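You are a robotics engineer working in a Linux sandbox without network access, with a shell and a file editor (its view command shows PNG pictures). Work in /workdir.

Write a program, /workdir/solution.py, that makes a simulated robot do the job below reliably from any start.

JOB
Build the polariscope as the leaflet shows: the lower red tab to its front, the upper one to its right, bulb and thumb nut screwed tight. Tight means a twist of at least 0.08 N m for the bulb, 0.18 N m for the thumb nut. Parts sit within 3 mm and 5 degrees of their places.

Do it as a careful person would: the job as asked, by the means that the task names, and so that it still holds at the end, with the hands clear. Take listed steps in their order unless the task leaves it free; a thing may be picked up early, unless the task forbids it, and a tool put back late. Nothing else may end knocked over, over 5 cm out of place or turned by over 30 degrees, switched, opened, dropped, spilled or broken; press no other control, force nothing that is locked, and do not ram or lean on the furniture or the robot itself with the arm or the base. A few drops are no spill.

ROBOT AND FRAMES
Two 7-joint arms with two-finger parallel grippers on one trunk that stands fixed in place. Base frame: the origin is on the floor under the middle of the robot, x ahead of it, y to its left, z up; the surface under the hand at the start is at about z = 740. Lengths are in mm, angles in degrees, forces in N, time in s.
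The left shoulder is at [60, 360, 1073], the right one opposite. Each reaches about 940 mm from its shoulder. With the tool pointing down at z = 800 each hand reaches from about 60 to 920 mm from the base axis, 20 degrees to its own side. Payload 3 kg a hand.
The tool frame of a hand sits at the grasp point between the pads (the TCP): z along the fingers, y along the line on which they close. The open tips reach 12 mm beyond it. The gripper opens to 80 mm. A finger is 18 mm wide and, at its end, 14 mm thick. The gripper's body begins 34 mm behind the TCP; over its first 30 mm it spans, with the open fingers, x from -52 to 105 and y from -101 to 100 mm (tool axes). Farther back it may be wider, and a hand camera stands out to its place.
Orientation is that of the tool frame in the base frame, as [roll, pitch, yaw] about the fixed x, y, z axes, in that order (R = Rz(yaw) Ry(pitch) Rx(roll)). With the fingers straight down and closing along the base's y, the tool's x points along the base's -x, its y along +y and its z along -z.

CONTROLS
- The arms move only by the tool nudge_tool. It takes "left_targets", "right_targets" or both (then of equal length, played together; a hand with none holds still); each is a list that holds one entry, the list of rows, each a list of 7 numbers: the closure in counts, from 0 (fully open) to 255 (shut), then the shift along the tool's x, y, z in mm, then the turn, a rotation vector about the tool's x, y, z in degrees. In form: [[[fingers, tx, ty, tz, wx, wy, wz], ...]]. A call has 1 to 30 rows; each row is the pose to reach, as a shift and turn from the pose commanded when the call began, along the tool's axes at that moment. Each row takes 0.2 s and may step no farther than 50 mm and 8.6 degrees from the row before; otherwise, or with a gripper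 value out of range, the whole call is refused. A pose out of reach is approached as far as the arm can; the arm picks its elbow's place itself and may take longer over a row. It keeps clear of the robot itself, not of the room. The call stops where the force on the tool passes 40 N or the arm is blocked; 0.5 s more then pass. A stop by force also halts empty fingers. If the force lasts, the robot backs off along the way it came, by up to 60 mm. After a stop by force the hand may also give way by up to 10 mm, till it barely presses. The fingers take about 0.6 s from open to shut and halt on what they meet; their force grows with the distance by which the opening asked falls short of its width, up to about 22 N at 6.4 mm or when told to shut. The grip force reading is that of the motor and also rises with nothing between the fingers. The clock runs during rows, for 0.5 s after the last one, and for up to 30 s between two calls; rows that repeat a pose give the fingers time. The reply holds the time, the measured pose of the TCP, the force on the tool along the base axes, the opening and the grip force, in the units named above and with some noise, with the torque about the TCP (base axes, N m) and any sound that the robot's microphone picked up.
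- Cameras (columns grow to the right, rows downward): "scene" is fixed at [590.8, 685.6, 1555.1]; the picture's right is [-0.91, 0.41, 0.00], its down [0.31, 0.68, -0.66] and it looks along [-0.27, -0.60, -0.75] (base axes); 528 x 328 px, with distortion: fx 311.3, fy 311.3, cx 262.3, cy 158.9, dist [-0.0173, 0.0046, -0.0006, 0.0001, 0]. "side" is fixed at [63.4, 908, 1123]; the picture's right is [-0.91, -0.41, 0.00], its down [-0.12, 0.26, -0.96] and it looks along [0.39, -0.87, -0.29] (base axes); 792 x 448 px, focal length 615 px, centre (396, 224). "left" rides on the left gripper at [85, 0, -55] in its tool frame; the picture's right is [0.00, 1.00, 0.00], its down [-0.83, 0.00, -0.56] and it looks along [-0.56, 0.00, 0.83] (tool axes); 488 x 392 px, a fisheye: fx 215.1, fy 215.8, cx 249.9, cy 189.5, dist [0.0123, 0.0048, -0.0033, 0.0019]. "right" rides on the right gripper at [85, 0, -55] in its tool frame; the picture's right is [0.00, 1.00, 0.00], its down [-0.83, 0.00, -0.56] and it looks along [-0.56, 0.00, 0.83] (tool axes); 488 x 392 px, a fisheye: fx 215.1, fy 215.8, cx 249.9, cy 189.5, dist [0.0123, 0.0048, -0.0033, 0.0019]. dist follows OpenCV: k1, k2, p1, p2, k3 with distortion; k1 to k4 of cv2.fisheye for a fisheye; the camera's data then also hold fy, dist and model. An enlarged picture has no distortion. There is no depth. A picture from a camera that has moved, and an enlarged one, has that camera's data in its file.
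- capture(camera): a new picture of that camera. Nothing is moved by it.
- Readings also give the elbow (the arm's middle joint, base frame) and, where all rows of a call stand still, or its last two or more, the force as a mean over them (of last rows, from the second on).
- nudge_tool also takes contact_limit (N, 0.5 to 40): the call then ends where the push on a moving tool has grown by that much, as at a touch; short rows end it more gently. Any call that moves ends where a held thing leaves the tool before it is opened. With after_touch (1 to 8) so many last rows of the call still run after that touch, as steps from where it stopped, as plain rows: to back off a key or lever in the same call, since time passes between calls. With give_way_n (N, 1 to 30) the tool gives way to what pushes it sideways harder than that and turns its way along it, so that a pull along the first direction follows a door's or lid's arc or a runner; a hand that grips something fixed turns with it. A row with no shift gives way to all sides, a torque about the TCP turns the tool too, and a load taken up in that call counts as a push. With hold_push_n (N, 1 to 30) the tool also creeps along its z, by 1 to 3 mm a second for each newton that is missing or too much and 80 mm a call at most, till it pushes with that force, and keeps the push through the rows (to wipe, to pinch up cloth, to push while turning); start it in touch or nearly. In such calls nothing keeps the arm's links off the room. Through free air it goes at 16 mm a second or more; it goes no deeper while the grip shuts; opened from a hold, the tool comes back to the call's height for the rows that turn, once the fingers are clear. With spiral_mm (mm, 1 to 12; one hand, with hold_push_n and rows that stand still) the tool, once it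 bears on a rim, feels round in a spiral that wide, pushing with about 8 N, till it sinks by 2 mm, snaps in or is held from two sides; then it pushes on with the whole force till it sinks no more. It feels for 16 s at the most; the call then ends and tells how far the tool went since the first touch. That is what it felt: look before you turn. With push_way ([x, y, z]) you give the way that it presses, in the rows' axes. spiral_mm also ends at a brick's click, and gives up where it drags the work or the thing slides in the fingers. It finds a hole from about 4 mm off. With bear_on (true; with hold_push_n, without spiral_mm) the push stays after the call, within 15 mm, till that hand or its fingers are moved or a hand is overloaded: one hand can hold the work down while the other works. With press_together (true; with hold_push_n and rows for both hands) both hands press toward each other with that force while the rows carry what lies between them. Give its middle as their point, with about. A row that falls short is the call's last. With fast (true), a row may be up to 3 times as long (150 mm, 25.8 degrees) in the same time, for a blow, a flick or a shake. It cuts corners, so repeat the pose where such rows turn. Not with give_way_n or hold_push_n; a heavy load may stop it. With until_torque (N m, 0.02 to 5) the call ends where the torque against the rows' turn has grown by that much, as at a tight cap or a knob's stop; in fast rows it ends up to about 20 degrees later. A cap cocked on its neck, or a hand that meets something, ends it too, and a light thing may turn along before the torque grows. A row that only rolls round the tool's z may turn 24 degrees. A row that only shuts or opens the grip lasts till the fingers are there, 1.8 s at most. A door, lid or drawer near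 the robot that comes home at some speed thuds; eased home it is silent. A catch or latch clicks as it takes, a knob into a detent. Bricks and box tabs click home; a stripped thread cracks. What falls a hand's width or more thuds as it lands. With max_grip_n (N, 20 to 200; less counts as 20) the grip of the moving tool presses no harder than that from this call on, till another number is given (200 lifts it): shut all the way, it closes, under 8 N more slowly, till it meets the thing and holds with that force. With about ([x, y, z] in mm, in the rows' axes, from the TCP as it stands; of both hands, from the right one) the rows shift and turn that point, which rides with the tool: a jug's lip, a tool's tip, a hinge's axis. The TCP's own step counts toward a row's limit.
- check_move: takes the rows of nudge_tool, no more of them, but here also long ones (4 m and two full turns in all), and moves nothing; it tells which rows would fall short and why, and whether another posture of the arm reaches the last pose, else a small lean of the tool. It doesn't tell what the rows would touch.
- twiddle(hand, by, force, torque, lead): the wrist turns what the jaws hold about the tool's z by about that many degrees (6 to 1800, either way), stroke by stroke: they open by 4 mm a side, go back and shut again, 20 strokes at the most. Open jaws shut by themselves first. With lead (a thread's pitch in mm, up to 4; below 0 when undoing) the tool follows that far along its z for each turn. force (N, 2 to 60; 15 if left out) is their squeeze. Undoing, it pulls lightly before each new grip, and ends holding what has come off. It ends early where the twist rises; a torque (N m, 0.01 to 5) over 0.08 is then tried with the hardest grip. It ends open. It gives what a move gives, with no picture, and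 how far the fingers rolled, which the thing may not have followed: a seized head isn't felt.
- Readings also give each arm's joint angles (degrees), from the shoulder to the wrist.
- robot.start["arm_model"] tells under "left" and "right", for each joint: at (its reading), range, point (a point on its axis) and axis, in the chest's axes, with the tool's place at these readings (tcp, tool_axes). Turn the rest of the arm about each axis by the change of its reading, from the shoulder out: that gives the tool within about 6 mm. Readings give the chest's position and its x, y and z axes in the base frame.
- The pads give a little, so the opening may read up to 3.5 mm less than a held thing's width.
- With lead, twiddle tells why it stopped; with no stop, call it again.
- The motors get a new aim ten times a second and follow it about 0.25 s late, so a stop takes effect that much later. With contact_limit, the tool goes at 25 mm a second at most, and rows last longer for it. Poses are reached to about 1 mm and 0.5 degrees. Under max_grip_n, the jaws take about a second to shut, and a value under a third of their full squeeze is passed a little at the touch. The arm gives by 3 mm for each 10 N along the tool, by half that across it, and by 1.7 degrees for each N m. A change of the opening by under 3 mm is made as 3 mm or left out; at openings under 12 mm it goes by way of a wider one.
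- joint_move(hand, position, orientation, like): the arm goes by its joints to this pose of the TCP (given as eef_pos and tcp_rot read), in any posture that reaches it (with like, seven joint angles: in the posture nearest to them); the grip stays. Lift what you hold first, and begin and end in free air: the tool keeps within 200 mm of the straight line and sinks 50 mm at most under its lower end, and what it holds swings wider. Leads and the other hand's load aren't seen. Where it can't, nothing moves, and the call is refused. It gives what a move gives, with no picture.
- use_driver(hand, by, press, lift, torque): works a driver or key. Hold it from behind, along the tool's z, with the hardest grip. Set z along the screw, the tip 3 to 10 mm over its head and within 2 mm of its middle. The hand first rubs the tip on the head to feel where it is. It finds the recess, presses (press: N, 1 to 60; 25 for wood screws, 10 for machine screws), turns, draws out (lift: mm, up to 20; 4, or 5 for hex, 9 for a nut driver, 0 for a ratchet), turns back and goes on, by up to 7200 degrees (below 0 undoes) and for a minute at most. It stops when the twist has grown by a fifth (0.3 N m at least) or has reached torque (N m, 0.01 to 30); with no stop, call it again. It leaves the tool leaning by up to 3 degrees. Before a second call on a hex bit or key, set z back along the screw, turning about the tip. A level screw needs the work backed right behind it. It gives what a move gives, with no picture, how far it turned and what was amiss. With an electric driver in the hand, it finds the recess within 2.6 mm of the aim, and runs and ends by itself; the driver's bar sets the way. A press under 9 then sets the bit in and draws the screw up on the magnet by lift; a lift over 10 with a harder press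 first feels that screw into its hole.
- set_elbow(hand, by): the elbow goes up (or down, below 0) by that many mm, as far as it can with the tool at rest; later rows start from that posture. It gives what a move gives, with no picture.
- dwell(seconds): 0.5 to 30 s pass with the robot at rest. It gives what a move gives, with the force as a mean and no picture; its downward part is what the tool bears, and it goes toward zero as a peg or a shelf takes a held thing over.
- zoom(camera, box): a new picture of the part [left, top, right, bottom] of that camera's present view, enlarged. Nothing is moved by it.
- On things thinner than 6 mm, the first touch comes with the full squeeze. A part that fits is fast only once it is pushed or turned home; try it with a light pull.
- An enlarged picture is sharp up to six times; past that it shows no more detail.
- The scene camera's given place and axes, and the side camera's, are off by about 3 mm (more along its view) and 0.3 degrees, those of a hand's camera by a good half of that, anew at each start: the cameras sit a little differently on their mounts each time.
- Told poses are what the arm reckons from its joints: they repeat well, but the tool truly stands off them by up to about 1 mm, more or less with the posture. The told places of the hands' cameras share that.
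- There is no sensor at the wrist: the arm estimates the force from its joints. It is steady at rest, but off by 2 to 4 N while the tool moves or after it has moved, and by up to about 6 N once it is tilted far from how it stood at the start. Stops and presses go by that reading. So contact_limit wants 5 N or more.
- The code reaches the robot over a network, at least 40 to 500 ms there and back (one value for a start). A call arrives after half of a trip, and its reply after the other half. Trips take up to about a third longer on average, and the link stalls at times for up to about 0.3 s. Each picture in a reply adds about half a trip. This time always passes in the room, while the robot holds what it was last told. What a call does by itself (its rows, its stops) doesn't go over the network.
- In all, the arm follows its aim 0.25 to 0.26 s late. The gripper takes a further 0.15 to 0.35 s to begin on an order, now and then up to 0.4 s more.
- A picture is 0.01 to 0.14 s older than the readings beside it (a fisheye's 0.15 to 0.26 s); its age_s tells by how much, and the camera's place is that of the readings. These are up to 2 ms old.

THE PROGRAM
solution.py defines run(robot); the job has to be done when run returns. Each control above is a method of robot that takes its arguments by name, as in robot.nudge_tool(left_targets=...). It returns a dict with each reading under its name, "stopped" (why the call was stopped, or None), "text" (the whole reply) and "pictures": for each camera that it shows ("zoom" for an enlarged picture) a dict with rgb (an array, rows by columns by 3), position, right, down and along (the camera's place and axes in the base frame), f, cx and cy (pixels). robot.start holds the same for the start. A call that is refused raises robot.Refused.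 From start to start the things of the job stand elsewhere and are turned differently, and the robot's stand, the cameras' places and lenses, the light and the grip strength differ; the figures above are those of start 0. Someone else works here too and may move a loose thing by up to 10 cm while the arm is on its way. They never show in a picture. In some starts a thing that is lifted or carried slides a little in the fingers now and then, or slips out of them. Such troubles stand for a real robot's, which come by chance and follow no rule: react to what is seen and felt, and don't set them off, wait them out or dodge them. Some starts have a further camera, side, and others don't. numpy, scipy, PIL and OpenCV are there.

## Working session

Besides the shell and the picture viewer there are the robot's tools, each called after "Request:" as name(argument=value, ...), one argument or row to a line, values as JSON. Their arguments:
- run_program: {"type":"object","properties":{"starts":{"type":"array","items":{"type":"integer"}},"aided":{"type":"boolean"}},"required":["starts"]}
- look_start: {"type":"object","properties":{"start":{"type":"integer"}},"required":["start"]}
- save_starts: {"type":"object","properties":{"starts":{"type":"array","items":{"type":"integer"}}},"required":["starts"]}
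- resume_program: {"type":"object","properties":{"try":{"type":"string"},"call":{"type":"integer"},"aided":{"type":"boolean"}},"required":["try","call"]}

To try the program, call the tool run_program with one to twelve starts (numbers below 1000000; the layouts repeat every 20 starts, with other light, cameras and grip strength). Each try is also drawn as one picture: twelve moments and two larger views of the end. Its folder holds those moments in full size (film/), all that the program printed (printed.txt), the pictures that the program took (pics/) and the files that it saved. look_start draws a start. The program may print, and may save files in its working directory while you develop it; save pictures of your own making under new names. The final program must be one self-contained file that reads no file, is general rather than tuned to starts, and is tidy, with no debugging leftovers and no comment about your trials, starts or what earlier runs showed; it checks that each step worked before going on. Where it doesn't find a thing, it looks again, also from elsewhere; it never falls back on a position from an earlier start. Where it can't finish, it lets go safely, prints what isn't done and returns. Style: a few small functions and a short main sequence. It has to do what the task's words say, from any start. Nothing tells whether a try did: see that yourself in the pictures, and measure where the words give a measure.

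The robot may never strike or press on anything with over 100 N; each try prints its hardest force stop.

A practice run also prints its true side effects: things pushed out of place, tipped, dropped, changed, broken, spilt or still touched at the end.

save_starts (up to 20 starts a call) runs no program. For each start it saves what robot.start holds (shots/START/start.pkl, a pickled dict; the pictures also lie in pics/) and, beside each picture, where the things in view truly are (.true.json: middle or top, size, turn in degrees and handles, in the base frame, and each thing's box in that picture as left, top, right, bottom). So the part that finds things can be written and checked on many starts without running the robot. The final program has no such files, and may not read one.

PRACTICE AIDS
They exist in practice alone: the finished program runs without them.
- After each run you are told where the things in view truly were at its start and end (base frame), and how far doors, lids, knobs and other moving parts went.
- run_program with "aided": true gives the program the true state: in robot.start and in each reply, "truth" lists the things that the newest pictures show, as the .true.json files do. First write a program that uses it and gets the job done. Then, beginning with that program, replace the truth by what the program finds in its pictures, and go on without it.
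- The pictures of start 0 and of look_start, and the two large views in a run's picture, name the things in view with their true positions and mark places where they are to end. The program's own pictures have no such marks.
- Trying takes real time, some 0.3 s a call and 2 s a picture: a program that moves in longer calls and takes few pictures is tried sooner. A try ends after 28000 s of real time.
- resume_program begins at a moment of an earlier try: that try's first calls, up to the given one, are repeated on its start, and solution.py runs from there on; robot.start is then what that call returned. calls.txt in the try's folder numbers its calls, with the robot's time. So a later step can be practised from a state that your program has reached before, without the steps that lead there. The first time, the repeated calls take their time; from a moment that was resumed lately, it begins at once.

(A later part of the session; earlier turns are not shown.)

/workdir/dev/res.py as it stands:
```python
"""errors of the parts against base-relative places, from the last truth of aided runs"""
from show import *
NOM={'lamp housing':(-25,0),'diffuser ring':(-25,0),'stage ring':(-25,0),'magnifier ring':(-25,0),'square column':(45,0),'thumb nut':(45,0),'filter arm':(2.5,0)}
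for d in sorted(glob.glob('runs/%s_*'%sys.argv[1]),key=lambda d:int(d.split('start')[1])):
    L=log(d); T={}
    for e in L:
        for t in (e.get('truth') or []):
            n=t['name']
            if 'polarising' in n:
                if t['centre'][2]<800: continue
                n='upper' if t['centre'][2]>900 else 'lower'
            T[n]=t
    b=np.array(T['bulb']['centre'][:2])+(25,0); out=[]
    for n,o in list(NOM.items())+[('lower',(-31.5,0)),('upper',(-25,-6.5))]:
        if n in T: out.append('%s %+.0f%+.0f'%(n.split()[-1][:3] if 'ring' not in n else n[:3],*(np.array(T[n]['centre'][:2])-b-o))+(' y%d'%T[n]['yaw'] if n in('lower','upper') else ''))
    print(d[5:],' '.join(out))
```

Request:
run_program(
  starts=[60,61,62,63,64,65,66,67,68,69],
  aided=true,
)

```text
start 60: the program ran to its end; ended at 751 s after 314 calls; force stops 0; side effects: none; picture: runs/035_start60/film.png
truly, at the start (base frame, mm): lamp housing middle [310.0, 74.0, 771.0], turned 14.0 degrees; diffuser ring middle [471.0, 254.0, 749.0], turned 77.0 degrees; polarising filter middle [549.0, 109.0, 749.0], turned 47.0 degrees; stage ring middle [358.0, 214.0, 746.0], turned -137.0 degrees; conoscope rod middle [516.0, -331.0, 779.0], turned -80.0 degrees; square column middle [495.0, -208.0, 833.0], turned -80.0 degrees; filter arm middle [459.0, 405.0, 753.0], turned -2.0 degrees; polarising filter middle [283.0, -36.0, 749.0], turned -179.0 degrees; magnifier ring middle [328.0, -325.0, 746.0], turned 165.0 degrees; bulb middle [399.0, -134.0, 753.0], turned 98.0 degrees; thumb nut middle [272.0, -220.0, 748.0], turned 24.0 degrees; parts rack middle [506.0, -272.0, 750.0], turned -80.0 degrees; leaflet middle [735.0, 9.0, 873.0], turned -89.0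 degrees; sample bag middle [792.0, 365.0, 750.0], turned -96.0 degrees; wipe box middle [810.0, -550.0, 770.0], turned -94.0 degrees; polariscope base middle [470.0, -30.0, 775.0], turned -90.0 degrees
truly, at the end (base frame, mm): lamp housing middle [445.0, -30.0, 805.0], turned -1.0 degrees; diffuser ring middle [444.0, -30.0, 839.0], turned 47.0 degrees; polarising filter middle [444.0, -37.0, 936.0], turned -3.0 degrees; stage ring middle [445.0, -30.0, 860.0], turned -152.0 degrees; conoscope rod middle [408.0, -73.0, 807.0], turned 14.0 degrees; square column middle [514.0, -30.0, 861.0], turned -90.0 degrees; filter arm middle [471.0, -30.0, 928.0], turned -90.0 degrees; polarising filter middle [438.0, -31.0, 851.0], turned -91.0 degrees; magnifier ring middle [445.0, -30.0, 945.0], turned -168.0 degrees; bulb middle [445.0, -30.0, 801.0], turned 4.0 degrees; thumb nut middle [513.0, -30.0, 950.0], turned -135.0 degrees; parts rack middle [506.0, -272.0, 750.0], turned -80.0 degrees
magnifier: it slipped out of the fingers

start 61: the program ran to its end; ended at 737 s after 285 calls; force stops 0; side effects: none; picture: runs/035_start61/film.png
truly, at the start (base frame, mm): lamp housing middle [507.0, 83.0, 771.0], turned -178.0 degrees; diffuser ring middle [633.0, 203.0, 749.0], turned 134.0 degrees; polarising filter middle [391.0, 125.0, 749.0], turned -14.0 degrees; stage ring middle [288.0, 95.0, 746.0], turned -125.0 degrees; conoscope rod middle [524.0, -345.0, 779.0], turned -98.0 degrees; square column middle [541.0, -221.0, 833.0], turned -98.0 degrees; filter arm middle [408.0, 295.0, 753.0], turned -109.0 degrees; polarising filter middle [326.0, -212.0, 749.0], turned -4.0 degrees; magnifier ring middle [293.0, -23.0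, 746.0], turned -103.0 degrees; bulb middle [440.0, -168.0, 753.0], turned 116.0 degrees; thumb nut middle [414.0, -250.0, 748.0], turned -125.0 degrees; parts rack middle [532.0, -285.0, 750.0], turned -98.0 degrees; leaflet middle [710.0, -149.0, 873.0], turned -94.0 degrees; sample bag middle [792.0, 365.0, 750.0], turned -96.0 degrees; polariscope base middle [470.0, -30.0, 775.0], turned -90.0 degrees; sample bag middle [800.0, 490.0, 750.0], turned -83.0 degrees
truly, at the end (base frame, mm): lamp housing middle [444.0, -30.0, 805.0], turned -148.0 degrees; diffuser ring middle [444.0, -30.0, 839.0], turned 104.0 degrees; polarising filter middle [438.0, -30.0, 851.0], turned -91.0 degrees; stage ring middle [445.0, -31.0, 860.0], turned -141.0 degrees; conoscope rod middle [407.0, -73.0, 807.0], turned -74.0 degrees; square column middle [513.0, -30.0, 861.0], turned -90.0 degrees; filter arm middle [470.0, -30.0, 928.0], turned -90.0 degrees; polarising filter middle [443.0, -35.0, 936.0], turned -1.0 degrees; magnifier ring middle [443.0, -29.0, 945.0], turned -103.0 degrees; bulb middle [444.0, -30.0, 801.0], turned -32.0 degrees; thumb nut middle [512.0, -30.0, 950.0], turned 58.0 degrees; parts rack middle [532.0, -285.0, 750.0], turned -98.0 degrees

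start 62: the program ran to its end; ended at 741 s after 312 calls; force stops 0; side effects: none; picture: runs/035_start62/film.png
truly, at the start (base frame, mm): lamp housing middle [653.0, 8.0, 771.0], turned -174.0 degrees; diffuser ring middle [435.0, 276.0, 749.0], turned 65.0 degrees; polarising filter middle [594.0, 299.0, 749.0], turned 65.0 degrees; stage ring middle [613.0, 126.0, 746.0], turned 96.0 degrees; conoscope rod middle [624.0, -289.0, 779.0], turned -87.0 degrees; square column middle [617.0, -164.0, 833.0], turned -87.0 degrees; filter arm middle [620.0, 403.0, 753.0], turned -78.0 degrees; polarising filter middle [363.0, 109.0, 749.0], turned -82.0 degrees; magnifier ring middle [352.0, -27.0, 746.0], turned 84.0 degrees; bulb middle [452.0, -143.0, 753.0], turned -101.0 degrees; thumb nut middle [549.0, -268.0, 748.0], turned -155.0 degrees; parts rack middle [620.0, -229.0, 750.0], turned -87.0 degrees; polariscope base middle [520.0, -30.0, 775.0], turned -90.0 degrees; leaflet middle [811.0, -63.0, 873.0], turned -93.0 degrees
truly, at the end (base frame, mm): lamp housing middle [495.0, -30.0, 805.0], turned -175.0 degrees; diffuser ring middle [494.0, -31.0, 839.0], turned 35.0 degrees; polarising filter middle [494.0, -36.0, 936.0], turned 1.0 degrees; stage ring middle [495.0, -31.0, 860.0], turned 81.0 degrees; conoscope rod middle [458.0, -74.0, 807.0], turned -75.0 degrees; square column middle [564.0, -30.0, 861.0], turned -90.0 degrees; filter arm middle [521.0, -30.0, 928.0], turned -90.0 degrees; polarising filter middle [488.0, -31.0, 851.0], turned -90.0 degrees; magnifier ring middle [494.0, -30.0, 945.0], turned 83.0 degrees; bulb middle [495.0, -30.0, 801.0], turned -51.0 degrees; thumb nut middle [563.0, -30.0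, 950.0], turned 27.0 degrees; parts rack middle [621.0, -229.0, 750.0], turned -86.0 degrees
column: it slipped out of the fingers

start 63: the program ran to its end; ended at 677 s after 278 calls; force stops 0; side effects: none; picture: runs/035_start63/film.png
truly, at the start (base frame, mm): lamp housing middle [712.0, 78.0, 771.0], turned -90.0 degrees; diffuser ring middle [686.0, 215.0, 749.0], turned -24.0 degrees; polarising filter middle [644.0, -11.0, 749.0], turned 173.0 degrees; stage ring middle [443.0, 200.0, 746.0], turned 118.0 degrees; conoscope rod middle [596.0, -425.0, 779.0], turned -74.0 degrees; square column middle [560.0, -305.0, 833.0], turned -74.0 degrees; filter arm middle [342.0, 196.0, 753.0], turned -160.0 degrees; polarising filter middle [539.0, 30.0, 749.0], turned -58.0 degrees; magnifier ring middle [397.0, -419.0, 746.0], turned 168.0 degrees; bulb middle [579.0, -368.0, 772.0], turned -74.0 degrees; thumb nut middle [458.0, -492.0, 748.0], turned -70.0 degrees; parts rack middle [579.0, -368.0, 750.0], turned -74.0 degrees; polariscope base middle [520.0, -130.0, 775.0], turned -90.0 degrees; leaflet middle [799.0, -220.0, 873.0], turned -89.0 degrees
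truly, at the end (base frame, mm): lamp housing middle [495.0, -130.0, 805.0], turned -104.0 degrees; diffuser ring middle [494.0, -131.0, 839.0], turned -54.0 degrees; polarising filter middle [488.0, -131.0, 852.0], turned -90.0 degrees; stage ring middle [495.0, -131.0, 861.0], turned 103.0 degrees; conoscope rod middle [458.0, -173.0, 807.0], turned 15.0 degrees; square column middle [564.0, -130.0, 861.0], turned -90.0 degrees; filter arm middle [521.0, -131.0, 928.0], turned -90.0 degrees; polarising filter middle [494.0, -137.0, 936.0], turned -1.0 degrees; magnifier ring middle [494.0, -131.0, 946.0], turned -147.0 degrees; bulb middle [495.0, -130.0, 801.0], turned -10.0 degrees; thumb nut middle [563.0, -130.0, 950.0], turned 150.0 degrees; parts rack middle [579.0, -368.0, 750.0], turned -74.0 degrees; polariscope base middle [520.0, -130.0, 775.0], turned -90.0 degrees
upper filter: it slipped out of the fingers

start 64: the program ran to its end; ended at 669 s after 275 calls; force stops 0; side effects: none; picture: runs/035_start64/film.png
truly, at the start (base frame, mm): lamp housing middle [476.0, -46.0, 771.0], turned 176.0 degrees; diffuser ring middle [418.0, 226.0, 749.0], turned -155.0 degrees; polarising filter middle [508.0, 70.0, 749.0], turned 87.0 degrees; stage ring middle [610.0, 89.0, 746.0], turned -4.0 degrees; conoscope rod middle [647.0, -331.0, 779.0], turned -73.0 degrees; square column middle [609.0, -212.0, 833.0], turned -73.0 degrees; filter arm middle [629.0, 235.0, 753.0], turned -47.0 degrees; polarising filter middle [479.0, -134.0, 749.0], turned -86.0 degrees; magnifier ring middle [678.0, -474.0, 746.0], turned -129.0 degrees; bulb middle [629.0, -274.0, 772.0], turned -73.0 degrees; thumb nut middle [573.0, -500.0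, 748.0], turned -2.0 degrees; parts rack middle [629.0, -274.0, 750.0], turned -73.0 degrees; polariscope base middle [620.0, -80.0, 775.0], turned -90.0 degrees; leaflet middle [857.0, -98.0, 873.0], turned -81.0 degrees
truly, at the end (base frame, mm): lamp housing middle [595.0, -80.0, 805.0], turned 175.0 degrees; diffuser ring middle [594.0, -80.0, 839.0], turned 176.0 degrees; polarising filter middle [588.0, -80.0, 851.0], turned -90.0 degrees; stage ring middle [594.0, -79.0, 860.0], turned -20.0 degrees; conoscope rod middle [557.0, -123.0, 807.0], turned 14.0 degrees; square column middle [664.0, -80.0, 861.0], turned -90.0 degrees; filter arm middle [621.0, -80.0, 928.0], turned -90.0 degrees; polarising filter middle [594.0, -86.0, 936.0], turned -1.0 degrees; magnifier ring middle [594.0, -79.0, 945.0], turned -85.0 degrees; bulb middle [595.0, -80.0, 801.0], turned -10.0 degrees; thumb nut middle [663.0, -80.0, 950.0], turned -144.0 degrees; parts rack middle [628.0, -274.0, 750.0], turned -72.0 degrees

start 65: the program ran to its end; ended at 816 s after 317 calls; force stops 0; side effects: none; picture: runs/035_start65/film.png
truly, at the start (base frame, mm): lamp housing middle [713.0, 253.0, 771.0], turned 137.0 degrees; diffuser ring middle [485.0, 263.0, 749.0], turned 115.0 degrees; polarising filter middle [540.0, 146.0, 749.0], turned 166.0 degrees; stage ring middle [405.0, 46.0, 746.0], turned -72.0 degrees; conoscope rod middle [615.0, -324.0, 779.0], turned -82.0 degrees; square column middle [597.0, -201.0, 833.0], turned -82.0 degrees; filter arm middle [625.0, 428.0, 753.0], turned 119.0 degrees; polarising filter middle [367.0, -137.0, 749.0], turned -114.0 degrees; magnifier ring middle [425.0, -389.0, 746.0], turned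 -61.0 degrees; bulb middle [637.0, -126.0, 753.0], turned 25.0 degrees; thumb nut middle [422.0, -294.0, 748.0], turned 14.0 degrees; parts rack middle [606.0, -265.0, 750.0], turned -82.0 degrees; polariscope base middle [570.0, -30.0, 775.0], turned -90.0 degrees; leaflet middle [844.0, -113.0, 873.0], turned -91.0 degrees
truly, at the end (base frame, mm): lamp housing middle [545.0, -30.0, 805.0], turned 107.0 degrees; diffuser ring middle [545.0, -31.0, 839.0], turned 84.0 degrees; polarising filter middle [544.0, -36.0, 936.0], turned 0.0 degrees; stage ring middle [546.0, -30.0, 860.0], turned -72.0 degrees; conoscope rod middle [507.0, -73.0, 807.0], turned 15.0 degrees; square column middle [614.0, -30.0, 861.0], turned -90.0 degrees; filter arm middle [571.0, -30.0, 928.0], turned -90.0 degrees; polarising filter middle [539.0, -31.0, 851.0], turned -90.0 degrees; magnifier ring middle [545.0, -30.0, 946.0], turned -31.0 degrees; bulb middle [545.0, -30.0, 801.0], turned -13.0 degrees; thumb nut middle [613.0, -30.0, 950.0], turned -161.0 degrees; parts rack middle [607.0, -264.0, 750.0], turned -82.0 degrees

start 66: the program ran to its end; ended at 625 s after 265 calls; force stops 0; side effects: none; picture: runs/035_start66/film.png
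truly, at the start (base frame, mm): lamp housing middle [660.0, 167.0, 771.0], turned -17.0 degrees; diffuser ring middle [669.0, 258.0, 749.0], turned -161.0 degrees; polarising filter middle [508.0, 163.0, 749.0], turned -108.0 degrees; stage ring middle [550.0, 306.0, 746.0], turned -87.0 degrees; conoscope rod middle [601.0, -224.0, 779.0], turned -103.0 degrees; square column middle [629.0, -102.0, 833.0], turned -103.0 degrees; filter arm middle [702.0, 360.0, 753.0], turned 74.0 degrees; polarising filter middle [417.0, -39.0, 749.0], turned -141.0 degrees; magnifier ring middle [734.0, -253.0, 746.0], turned -28.0 degrees; bulb middle [614.0, -166.0, 772.0], turned -103.0 degrees; thumb nut middle [483.0, -360.0, 748.0], turned 137.0 degrees; parts rack middle [614.0, -166.0, 750.0], turned -103.0 degrees; polariscope base middle [620.0, 20.0, 775.0], turned -90.0 degrees; leaflet middle [856.0, 67.0, 873.0], turned -90.0 degrees
truly, at the end (base frame, mm): lamp housing middle [595.0, 19.0, 805.0], turned -32.0 degrees; diffuser ring middle [595.0, 19.0, 839.0], turned -177.0 degrees; polarising filter middle [594.0, 14.0, 936.0], turned -2.0 degrees; stage ring middle [595.0, 19.0, 860.0], turned -117.0 degrees; conoscope rod middle [558.0, -23.0, 807.0], turned -60.0 degrees; square column middle [664.0, 20.0, 861.0], turned -90.0 degrees; filter arm middle [621.0, 20.0, 928.0], turned -90.0 degrees; polarising filter middle [588.0, 19.0, 851.0], turned -90.0 degrees; magnifier ring middle [595.0, 20.0, 945.0], turned -13.0 degrees; bulb middle [595.0, 20.0, 801.0], turned 4.0 degrees; thumb nut middle [663.0, 20.0, 950.0], turned -27.0 degrees

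start 67: the program ran to its end; ended at 676 s after 273 calls; force stops 0; side effects: none; picture: runs/035_start67/film.png
truly, at the start (base frame, mm): lamp housing middle [439.0, -50.0, 771.0], turned -48.0 degrees; diffuser ring middle [679.0, 177.0, 749.0], turned 159.0 degrees; polarising filter middle [447.0, 180.0, 749.0], turned -164.0 degrees; stage ring middle [438.0, 356.0, 746.0], turned -101.0 degrees; conoscope rod middle [698.0, -267.0, 779.0], turned -79.0 degrees; square column middle [675.0, -144.0, 833.0], turned -79.0 degrees; filter arm middle [659.0, 454.0, 753.0], turned 58.0 degrees; polarising filter middle [516.0, -191.0, 749.0], turned 142.0 degrees; magnifier ring middle [675.0, -401.0, 746.0], turned 43.0 degrees; bulb middle [687.0, -208.0, 772.0], turned -79.0 degrees; thumb nut middle [512.0, -354.0, 748.0], turned 1.0 degrees; parts rack middle [687.0, -208.0, 750.0], turned -79.0 degrees; polariscope base middle [620.0, 20.0, 775.0], turned -90.0 degrees; leaflet middle [879.0, 6.0, 873.0], turned -84.0 degrees
truly, at the end (base frame, mm): lamp housing middle [594.0, 20.0, 805.0], turned -59.0 degrees; diffuser ring middle [594.0, 21.0, 839.0], turned 142.0 degrees; polarising filter middle [588.0, 21.0, 852.0], turned -89.0 degrees; stage ring middle [595.0, 21.0, 861.0], turned -131.0 degrees; conoscope rod middle [557.0, -24.0, 807.0], turned 15.0 degrees; square column middle [664.0, 20.0, 861.0], turned -90.0 degrees; filter arm middle [621.0, 20.0, 928.0], turned -90.0 degrees; polarising filter middle [594.0, 13.0, 936.0], turned 0.0 degrees; magnifier ring middle [594.0, 20.0, 945.0], turned 73.0 degrees; bulb middle [595.0, 20.0, 801.0], turned -11.0 degrees; thumb nut middle [663.0, 20.0, 950.0],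 turned -166.0 degrees

start 68: the program ran to its end; ended at 735 s after 289 calls; force stops 0; side effects: none; picture: runs/035_start68/film.png
truly, at the start (base frame, mm): lamp housing middle [614.0, 248.0, 771.0], turned -109.0 degrees; diffuser ring middle [371.0, 107.0, 749.0], turned 4.0 degrees; polarising filter middle [518.0, 201.0, 749.0], turned 9.0 degrees; stage ring middle [641.0, 139.0, 746.0], turned 91.0 degrees; conoscope rod middle [600.0, -275.0, 779.0], turned -90.0 degrees; square column middle [600.0, -150.0, 833.0], turned -90.0 degrees; filter arm middle [404.0, 313.0, 753.0], turned -104.0 degrees; polarising filter middle [607.0, -392.0, 749.0], turned 162.0 degrees; magnifier ring middle [405.0, -360.0, 746.0], turned 151.0 degrees; bulb middle [519.0, -123.0, 753.0], turned -137.0 degrees; thumb nut middle [485.0, -240.0, 748.0], turned 78.0 degrees; polariscope base middle [570.0, 20.0, 775.0], turned -90.0 degrees; parts rack middle [600.0, -215.0, 750.0], turned -90.0 degrees; leaflet middle [817.0, 8.0, 873.0], turned -83.0 degrees
truly, at the end (base frame, mm): lamp housing middle [545.0, 19.0, 805.0], turned -94.0 degrees; diffuser ring middle [545.0, 20.0, 839.0], turned 18.0 degrees; polarising filter middle [539.0, 19.0, 851.0], turned -91.0 degrees; stage ring middle [545.0, 20.0, 860.0], turned 31.0 degrees; conoscope rod middle [507.0, -23.0, 807.0], turned -75.0 degrees; square column middle [614.0, 19.0, 861.0], turned -90.0 degrees; filter arm middle [571.0, 20.0, 928.0], turned -90.0 degrees; polarising filter middle [544.0, 14.0, 936.0], turned 0.0 degrees; magnifier ring middle [544.0, 21.0, 945.0], turned -164.0 degrees; bulb middle [545.0, 19.0, 801.0], turned -56.0 degrees; thumb nut middle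 [613.0, 20.0, 950.0], turned -99.0 degrees; parts rack middle [600.0, -215.0, 750.0], turned -90.0 degrees
bulb: the bulb is not where it was

start 69: the program ran to its end; ended at 695 s after 266 calls; force stops 0; side effects: none; picture: runs/035_start69/film.png
truly, at the start (base frame, mm): lamp housing middle [648.0, 297.0, 771.0], turned 130.0 degrees; diffuser ring middle [385.0, 283.0, 749.0], turned 68.0 degrees; polarising filter middle [379.0, 42.0, 749.0], turned -59.0 degrees; stage ring middle [506.0, 100.0, 746.0], turned 32.0 degrees; conoscope rod middle [530.0, -271.0, 779.0], turned -66.0 degrees; square column middle [479.0, -157.0, 833.0], turned -66.0 degrees; filter arm middle [527.0, 308.0, 753.0], turned 164.0 degrees; polarising filter middle [346.0, -59.0, 749.0], turned 175.0 degrees; magnifier ring middle [630.0, -318.0, 746.0], turned -39.0 degrees; bulb middle [505.0, -216.0, 772.0], turned -66.0 degrees; thumb nut middle [434.0, -440.0, 748.0], turned 176.0 degrees; leaflet middle [748.0, -28.0, 873.0], turned -88.0 degrees; parts rack middle [505.0, -216.0, 750.0], turned -66.0 degrees; polariscope base middle [520.0, -30.0, 775.0], turned -90.0 degrees; sample bag middle [842.0, 365.0, 750.0], turned -96.0 degrees
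truly, at the end (base frame, mm): lamp housing middle [494.0, -31.0, 805.0], turned 100.0 degrees; diffuser ring middle [494.0, -31.0, 839.0], turned 37.0 degrees; polarising filter middle [488.0, -31.0, 851.0], turned -91.0 degrees; stage ring middle [494.0, -31.0, 860.0], turned 47.0 degrees; conoscope rod middle [458.0, -74.0, 807.0], turned 15.0 degrees; square column middle [564.0, -30.0, 861.0], turned -90.0 degrees; filter arm middle [521.0, -30.0, 928.0], turned -90.0 degrees; polarising filter middle [494.0, -36.0, 936.0], turned 0.0 degrees; magnifier ring middle [494.0, -30.0, 945.0], turned -24.0 degrees; bulb middle [495.0, -30.0, 801.0], turned -10.0 degrees; thumb nut middle [563.0, -30.0, 950.0], turned 26.0 degrees; parts rack middle [505.0, -216.0, 750.0], turned -66.0 degrees
```

```bash
cd /workdir; python3 dev/strokes.py nut 035; python3 dev/strokes.py bulb 035; python3 dev/res.py 035; wc -l src/*
```

```text
035_start60  1815 + 164 26! 6! =2012 [(950.0, 0, -134.0), (929.0, 0, -89.0)] dz202.3
035_start61  1815 + 164 12! 2! =1994 [(950.0, 0, 59.0), (929.0, 0, -90.0)] dz201.1
035_start62  1815 + 165 4! 5! =1990 [(950.0, 0, 28.0), (929.0, 0, -90.0)] dz201.2
035_start63  1815 + 164! 17! 6! =2002 [(950.0, 0, 151.0), (929.0, 0, -89.0)] dz201.7
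035_start64  1815 + 79! 46! 44! 5! 7! =1999 [(950.0, 1, -143.0), (929.0, 1, -90.0)] dz202.1
035_start65  1815 + 164 23! 8! =2012 [(950.0, 0, -161.0), (929.0, 0, -89.0)] dz201.8
035_start66  1815 + 165 9! 12! =2001 [(950.0, 0, -26.0), (929.0, 0, -89.0)] dz202.1
035_start67  1815 + 96! 91! 2! 2! =2007 [(950.0, 1, -166.0), (929.0, 1, -90.0)] dz201.9
035_start68  1815 + 163! 3! 7! =1989 [(950.0, 0, -98.0), (929.0, 0, -90.0)] dz201.7
035_start69  1815 + 18! 152! 4! 2! =1993 [(950.0, 0, 27.0), (929.0, 0, -90.0)] dz201.8
035_start60  990 + 41! 30! 14! 7! =1083 [(801.0, 4.0)] dz35.0
035_start61  990 + 88! 0! 8! =1087 [(801.0, -32.0)] dz35.2
035_start62  990 + 22! 11! 53! 3! 6! =1087 [(801.0, -51.0)] dz34.9
035_start63  990 + 28! 55! 7! 6! =1087 [(801.0, -10.0)] dz34.9
035_start64  990 + 79! 5! 5! =1080 [(801.0, -10.0)] dz34.7
035_start65  990 + 39! 46! 4! 1! =1081 [(801.0, -13.0)] dz34.0
035_start66  899 + 149 15! 10! 7! =1082 [(801.0, 4.0)] dz34.9
035_start67  990 + 29! 6! 41! 12! 2! =1082 [(801.0, -11.0)] dz34.6
035_start68  990 + 87! 5! 3! =1086 [(801.0, -56.0)] dz34.8
035_start69  959 + 106! 7! 6! =1079 [(801.0, -10.0)] dz34.4
035_start60 hou +0+0 dif -1+0 sta +0+0 mag +0+0 col -1+0 nut -2+0 arm -2+0 low -0-1 y-91 upp -1-0 y-3
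035_start61 hou +0+0 dif +0+0 sta +1-1 mag -1+1 col -1+0 nut -2+0 arm -2+0 low +0+0 y-91 upp -1+2 y-1
035_start62 hou +0+0 dif -1-1 sta +0-1 mag -1+0 col -1+0 nut -2+0 arm -2+0 low -0-1 y-90 upp -1+0 y1
035_start63 hou +0+0 dif -1-1 sta +0-1 mag -1-1 col -1+0 nut -2+0 arm -2-1 low -0-1 y-90 upp -1-0 y-1
035_start64 hou +0+0 dif -1+0 sta -1+1 mag -1+1 col -1+0 nut -2+0 arm -2+0 low -0+0 y-90 upp -1+0 y-1
035_start65 hou +0+0 dif +0-1 sta +1+0 mag +0+0 col -1+0 nut -2+0 arm -2+0 low +0-1 y-90 upp -1+0 y0
035_start66 hou +0-1 dif +0-1 sta +0-1 mag +0+0 col -1+0 nut -2+0 arm -2+0 low -0-1 y-90 upp -1+0 y-2
035_start67 hou -1+0 dif -1+1 sta +0+1 mag -1+0 col -1+0 nut -2+0 arm -2+0 low -0+1 y-89 upp -1-0 y0
035_start68 hou +0+0 dif +0+1 sta +0+1 mag -1+2 col -1+0 nut -2+1 arm -2+1 low +0+0 y-91 upp -1+2 y0
035_start69 hou -1-1 dif -1-1 sta -1-1 mag -1+0 col -1+0 nut -2+0 arm -2+0 low -0-1 y-91 upp -1+0 y0
   86 src/a_geom.py
  223 src/b_shapes.py
  214 src/c_vision.py
  177 src/d_hand.py
  230 src/e_bench.py
  544 src/f_job.py
 1474 total
```

```bash
cd /workdir; cat src/a_geom.py src/b_shapes.py
```

```text
"""Builds the polariscope from its loose parts, by the two hand cameras and by touch.

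Lengths are in mm and angles in degrees. A pose is a 4 x 4 matrix in the robot's base frame;
a part's own frame has its origin under the middle of its foot.
"""
from contextlib import suppress
from functools import lru_cache
from itertools import takewhile
from operator import itemgetter

import cv2
import numpy as np
from scipy.ndimage import binary_closing, binary_opening, label
from scipy.spatial import Delaunay
from scipy.spatial.transform import Rotation

TABLE = 740.0
UP = np.array([0.0, 0.0, 1.0])
first = itemgetter(0)


class Trouble(Exception):
    """A step did not work; the text says what was seen or felt."""


class Lost(Trouble):
    """A thing is no longer where it was thought to be."""


# ---------------------------------------------------------------- geometry

def frame(pos=(0, 0, 0), turn=(0, 0, 0)):
    pose = np.eye(4)
    pose[:3, :3] = Rotation.from_rotvec(np.radians(turn)).as_matrix()
    pose[:3, 3] = pos
    return pose


def upright(pos=(0, 0, 0), yaw=0.0):
    return frame(pos, (0, 0, yaw))


def tool(pos, heading, tilt=0.0):
    """Fingers down, camera looking along `heading`; a positive tilt lifts the camera."""
    return upright(pos, heading) @ frame(turn=(0, 180 + tilt, 0))


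def raised(pose, by):
    return frame((0, 0, by)) @ pose


def apply(pose, points):
    return np.asarray(points, float) @ pose[:3, :3].T + pose[:3, 3]


def between(a, b):
    """Pose b as seen from pose a."""
    return np.linalg.inv(a) @ b


def turn_of(pose):
    return np.degrees(Rotation.from_matrix(pose[:3, :3]).as_rotvec())


def bearing(v):
    return np.degrees(np.arctan2(v[1], v[0]))


def angle(a, b):
    return np.degrees(np.arccos(np.clip(unit(a) @ unit(b), -1, 1)))


def heading_of(pose):
    return bearing(np.cross(pose[:3, 1], UP))


def tilt_of(pose):
    return angle(pose[:3, 2], -UP)


def wrap(degrees):
    return (degrees + 180) % 360 - 180


def unit(v):
    return v / (np.linalg.norm(v, axis=-1, keepdims=True) + 1e-12)


# ---------------------------------------------------------------- shapes

def circle(radius, z, at=(0, 0), count=16):
    a = np.linspace(0, 2 * np.pi, count, endpoint=False)
    return np.c_[at[0] + radius * np.cos(a), at[1] + radius * np.sin(a), np.full(count, z)]


def line(a, b, count=8):
    return np.linspace(a, b, 2 * count + 1)[1::2]


def lattice(*axes):
    return np.stack(np.meshgrid(*axes, indexing='ij'), -1).reshape(-1, len(axes))


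def straight_edge(a, b):
    """Points along an edge, each with the edge's direction."""
    way = np.subtract(b, a, dtype=float)
    points = line(a + 0.08 * way, b - 0.08 * way, int(np.clip(np.linalg.norm(way) / 1.5, 3, 20)))
    return np.c_[points, np.tile(unit(way), (len(points), 1))]


class Solid:
    """A round or square upright body. `half` is its half width at the foot and `taper` how much
    less that is at the top. `shows` names the edges that a picture can be matched with, and `lines`
    and `under` are the half widths of further outlines on its top and on its foot."""

    def __init__(self, half, z0, z1, at=(0, 0), taper=0.0, lines=(), under=(), square=False, shows='foot sides top'):
        self.half, self.at = np.ones(2) * half, np.array(at, float)
        self.z0, self.z1, self.taper = z0, z1, taper
        self.lines, self.under, self.square, self.shows = lines, under, square, shows

    def contains(self, points, margin=-0.25):
        z = points[..., 2]
        half = self.half - (self.taper * (z - self.z0) / (self.z1 - self.z0))[..., None] + margin
        off = np.abs(points[..., :2] - self.at)
        within = (off < half).all(-1) if self.square else np.hypot(off[..., 0], off[..., 1]) < half[..., 0]
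        return within & (z > self.z0 - margin) & (z < self.z1 + margin)

    def corners(self, half, z):
        return np.c_[self.at + np.array([(1, 1), (-1, 1), (-1, -1), (1, -1)]) * half, np.full(4, z)]

    def outline(self, half, z):
        if self.square:
            corners = self.corners(half, z)
            return np.vstack([straight_edge(corners[i - 1], corners[i]) for i in range(4)])
        points = circle(np.max(half), z, self.at, int(24 + 2 * np.max(half)))
        return np.c_[points, unit(np.cross(UP, points - [*self.at, z]))]

    def edges(self, eye):
        """The edges that could show from `eye`, the two sides of a round body among them."""
        top = self.half - self.taper
        if self.square:
            sides = zip(self.corners(self.half, self.z0), self.corners(top, self.z1))
        else:
            to_eye = eye[:2] - self.at
            radius = self.half[0] - self.taper * (eye[2] - self.z0) / (self.z1 - self.z0)
            swing = np.arccos(np.clip(radius / (np.linalg.norm(to_eye) + 1e-9), -1, 1))
            ways = [np.array([np.cos(a), np.sin(a)]) for a in np.radians(bearing(to_eye)) + np.array([swing, -swing])]
            sides = [(np.r_[self.at + self.half * w, self.z0], np.r_[self.at + top * w, self.z1]) for w in ways]
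        found = [straight_edge(a, b) for a, b in sides if 'sides' in self.shows]
        found += [self.outline(self.half, self.z0)] * ('foot' in self.shows)
        found += [self.outline(top, self.z1)] * ('top' in self.shows)
        found += [self.outline(half, self.z0) for half in self.under]
        return found + [self.outline(half, self.z1) for half in self.lines]

    def skin(self, step):
        """Points that cover the surface."""
        found = []
        heights = np.linspace(self.z0, self.z1, int((self.z1 - self.z0) / step) + 2)
        for z in heights:
            half = self.half - self.taper * (z - self.z0) / (self.z1 - self.z0)
            flat = lattice(*[np.linspace(-h, h, int(2 * h / step) + 2) for h in half])
            reach = (np.abs(flat) / half).max(1, keepdims=True)
            if not self.square:
                flat = unit(flat) * reach * half
            if self.z0 < z < self.z1:
                flat = flat[reach[:, 0] > 0.999]
            found.append(np.c_[flat + self.at, np.full(len(flat), z)])
        return np.vstack(found)


def block(half, z0, z1, **more):
    return Solid(half, z0, z1, square=True, **more)


class Ball(Solid):
    def __init__(self, radius, z):
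        super().__init__(radius, z - radius, z + radius)
        self.centre = z * UP

    def contains(self, points, margin=-0.25):
        return np.linalg.norm(points - self.centre, axis=-1) < self.half[0] + margin

    def edges(self, eye):
        towards = unit(eye - self.centre)
        across = unit(np.cross(towards, UP))
        spokes = circle(1, 0, count=40)[:, :2] @ [across, np.cross(towards, across)]
        return [np.c_[self.centre + self.half[0] * spokes, np.cross(towards, spokes)]]


class Shape:
    """Solids, and marks: points by the colour that they show from above. The shape looks the
    same every `period` degrees about its axis; 0 stands for a round one."""

    def __init__(self, solids, period=0, step=2.0, **marks):
        self.solids, self.period = solids, period
        self.marks = {colour: np.vstack(points) for colour, points in marks.items()}
        self.skin = np.vstack([solid.skin(step) for solid in solids])
        self.lie = np.eye(4)                                           # its pose over a spot of the table
        self.flip = frame(self.skin[:, 2].max() * UP, (180, 0, 0))     # the same, upside down

    def lying(self, middle, height, **marks):
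        """The shape on its side, with the point `middle` of its axis `height` over the spot."""
        shape = Shape(self.solids, 360, **marks)
        shape.lie = frame((-middle, 0, height), (0, 90, 0))
        return shape

    def edges(self, eye):
        return np.vstack([edge for solid in self.solids for edge in solid.edges(eye)])

    def contains(self, points):
        return np.any([solid.contains(points) for solid in self.solids], 0)


def ring(height=12.0, at=(0, 0)):
    """A ring with the spigot that centres the next one."""
    return [Solid(29, 0, height, at, under=[26]), Solid(24.4, height, height + 4.3, at),
            Solid(24.4, height + 4.3, height + 5.5, at, taper=1.2, lines=[20], shows='top')]


def border(half, z, count=5):
    corners = block(half, z, z + 1).corners(half, z)
    return np.vstack([line(corners[i - 1], corners[i], count) for i in range(4)])


def beside(*spots):
    """Points to both sides of a lying thing, each given by its distance from the axis and its place along it."""
    return [(0, side, z) for y, z in spots for side in {y, -y}]


LAMP_AXIS, ROD_HOLDER, COLUMN_SOCKET = (-25, 0), (-62, -43), (45, 0)
FLAT_RING = [Solid(29, 0, 12, lines=[20], under=[26])]

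BASE = Shape([block((78, 58), 0, 34, shows=''),
              Solid(24.4, 34, 38.3, LAMP_AXIS),
              Solid(24.4, 38.3, 39.5, LAMP_AXIS, taper=1.15, lines=[19.85], shows='top'),
              Solid(12.1, 39.5, 48, LAMP_AXIS, lines=[8.6]), Solid(10.5, 34, 50, ROD_HOLDER, lines=[7.5]),
              block(16, 34, 70, at=COLUMN_SOCKET, lines=[10.4])], 360,
             dark=[border((70, 50), 30), circle(16, 36, LAMP_AXIS, 6)], table=[border((92, 72), 17)],
             pale=[circle(21.5, 39.5, LAMP_AXIS, 10), circle(10.3, 48, LAMP_AXIS, 8)])
RACK = Shape([block((30, 95), 0, 21)], 180,
             wood=[border((24, 89), 20, 6)], table=[border((40, 105), 10, 6)])
BULB = Shape([Solid(5.5, 0, 2, taper=-1.5, shows='foot'), Solid(7, 2, 18, shows='sides'),
              Solid(7, 18, 26, taper=-6, shows='sides'), Solid(13, 26, 44, shows='sides'),
              Solid(13, 44, 50, taper=3, shows='sides top'), Solid(10, 50, 52, taper=6, shows='')],
             white=[circle(8, 32, count=4), circle(8, 46, count=4), line((0, 0, 24), (0, 0, 48), 4)])
HOUSING = Shape(ring(56), teal=[circle(26, 56), circle(22, 61)], table=[circle(37, 58)])
DIFFUSER = Shape(ring(), pale=[circle(25, 12), circle(12, 17, count=12)], table=[circle(37, 8)])
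FILTER = Shape(ring() + [block((6.5, 6), 2, 10, at=(35.5, 0))], 360,
               dark=[circle(25, 12)], red=[circle(2.5, 10, (36, 0), 8)], table=[circle(37, 8)[2:-1]])
STAGE = Shape(FLAT_RING, pale=[circle(24.5, 12)], glass=[circle(14, 10, count=12)], table=[circle(36, 6)])
MAGNIFIER = Shape(FLAT_RING, yellow=[circle(24.5, 12)], table=[circle(36, 6)])
ROD = Shape([Solid(6, 0, 46), Solid(2.5, 46, 52, shows=''), Ball(7, 59)],
            yellow=[line((0, 0, 18), (0, 0, 42))])
COLUMN = Shape([block(9, 0, 142), block(6, 142, 166), block(6, 166, 167, taper=1, shows='top'),
                Solid(3, 167, 172.5, shows='sides'),
                Solid(3, 172.5, 174, taper=1, shows='top')], 90,
               grey=[border(7.5, 142, 1), border(4.5, 167, 1)])
ARM = Shape([block(14, 0, 26, lines=[6.25]), block((14.5, 12), 1, 11, at=(-28.5, 0))] + ring(at=(-70, 0)), 360,
            dark=[circle(24.5, 12, (-70, 0), 12), border(9, 22, 2), line((-15, 0, 12), (-42, 0, 12), 4)],
            table=[circle(6, 8, (-70, 0), 6), circle(37, 8, (-70, 0))[2:-1], circle(28, 13, count=8)[[0, 1, 2, 6, 7]],
                   [(-30, 21, 6), (-30, -21, 6)]])
NUT = Shape([Solid(9, 0, 4, under=[4], shows='foot'), Solid(12.95, 4, 15.5, shows='foot sides'),
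             Solid(12.95, 15.5, 16, taper=0.8, lines=[3.3], shows='top')],
            dark=[circle(8, 12, count=8)], table=[circle(21, 8, count=12)])
LEAFLET = Shape([block((2, 212), 7 * k, 7 * k + 7, at=(4 * k - 95, 0), shows='') for k in range(39)], 360, 4.0,
                pale=[line((-92, -205, 8), (-92, 205, 8), 14), line((-92, 205, 8), (-50, 205, 82), 5),
                      line((-92, -205, 8), (-50, -205, 82), 5)],
                table=[line((-108, -205, 0), (-108, 205, 0), 10), line((-100, 222, 0), (-85, 222, 0), 4),
                       line((-100, -222, 0), (-85, -222, 0), 4)])
LYING = {
    BULB: BULB.lying(37, 13, white=[BULB.marks['white']], grey=[line((0, 0, 2), (0, 0, 20), 5)],
                     table=beside((11, -2), (14, 6), (14, 14), (19, 28), (19, 40), (17, 52), (0, 60), (0, -7))),
    HOUSING: HOUSING.lying(28, 29, teal=beside(*lattice([0, 12, 24], [4, 28, 52])),
                           table=beside((36, 4), (36, 28), (36, 52), (0, -12), (18, -10), (18, 70), (0, 72))),
    ROD: ROD.lying(30, 6.5, yellow=[line((0, 0, 2), (0, 0, 44))],
                   table=beside((13, 8), (13, 24), (13, 40), (0, -7), (8, 49), (0, 74))),
    COLUMN: COLUMN.lying(80, 9, grey=beside(*lattice([4], range(5, 142, 15)), (0, 150), (0, 162)),
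                         table=beside(*lattice([17], range(10, 142, 30)), (12, 152), (12, 165), (0, -10), (0, 183)))}
RACK_HOLES = {BULB: [0], ROD: [-60, 60], COLUMN: [65, -65]}
PLAINEST_FIRST = [BASE, LEAFLET, RACK, HOUSING, MAGNIFIER, STAGE, FILTER, ARM, DIFFUSER, NUT, COLUMN, BULB, ROD]


class Pads:
    """The outlines of the black finger pads, in the tool frame."""

    def __init__(self, opening):
        corners = [((9, 1, 10), (9, 9, 10)), ((9, 9.3, -5), (9, 9.3, 10)),
                   ((-9, 1, -4.67), (-9, 8, -4.67)), ((9, 8.1, -5), (-9, 8.28, -4.67))]
        ends = [(np.array(pair) + (0, opening / 2, 0)) * (1, side, 1) for pair in corners for side in (1, -1)]
        self.outlines = np.vstack([straight_edge(*pair) for pair in ends])
        self.skin = self.outlines[:, :3]

    def edges(self, eye):
        return self.outlines

    def contains(self, points):
        return np.zeros(points.shape[:-1], bool)


def fingers(opening):
    """Tips and splayed shanks, in the tool frame."""
    steps = [(-5, 12, 7), (-13, -5, 11), (-21, -13, 16), (-34, -21, 20)]
    return Shape([block((9, 7), z0, z1, at=(0, side * (opening / 2 + middle)))
                  for z0, z1, middle in steps for side in (1, -1)], step=3.0)


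PALM = Shape([block((24, 102), -50, -31), block((27, 102), -70, -50), block((32, 102), -100, -70),
              block((13, 20), -80, -39, at=(-41, 0)), block((21, 17), -84, -37, at=(92, 0)),
              block((22, 8), -100, -60, at=(52, 0)), Solid(47, -100, -92), block((47, 100), -145, -97)], step=6.0)
```

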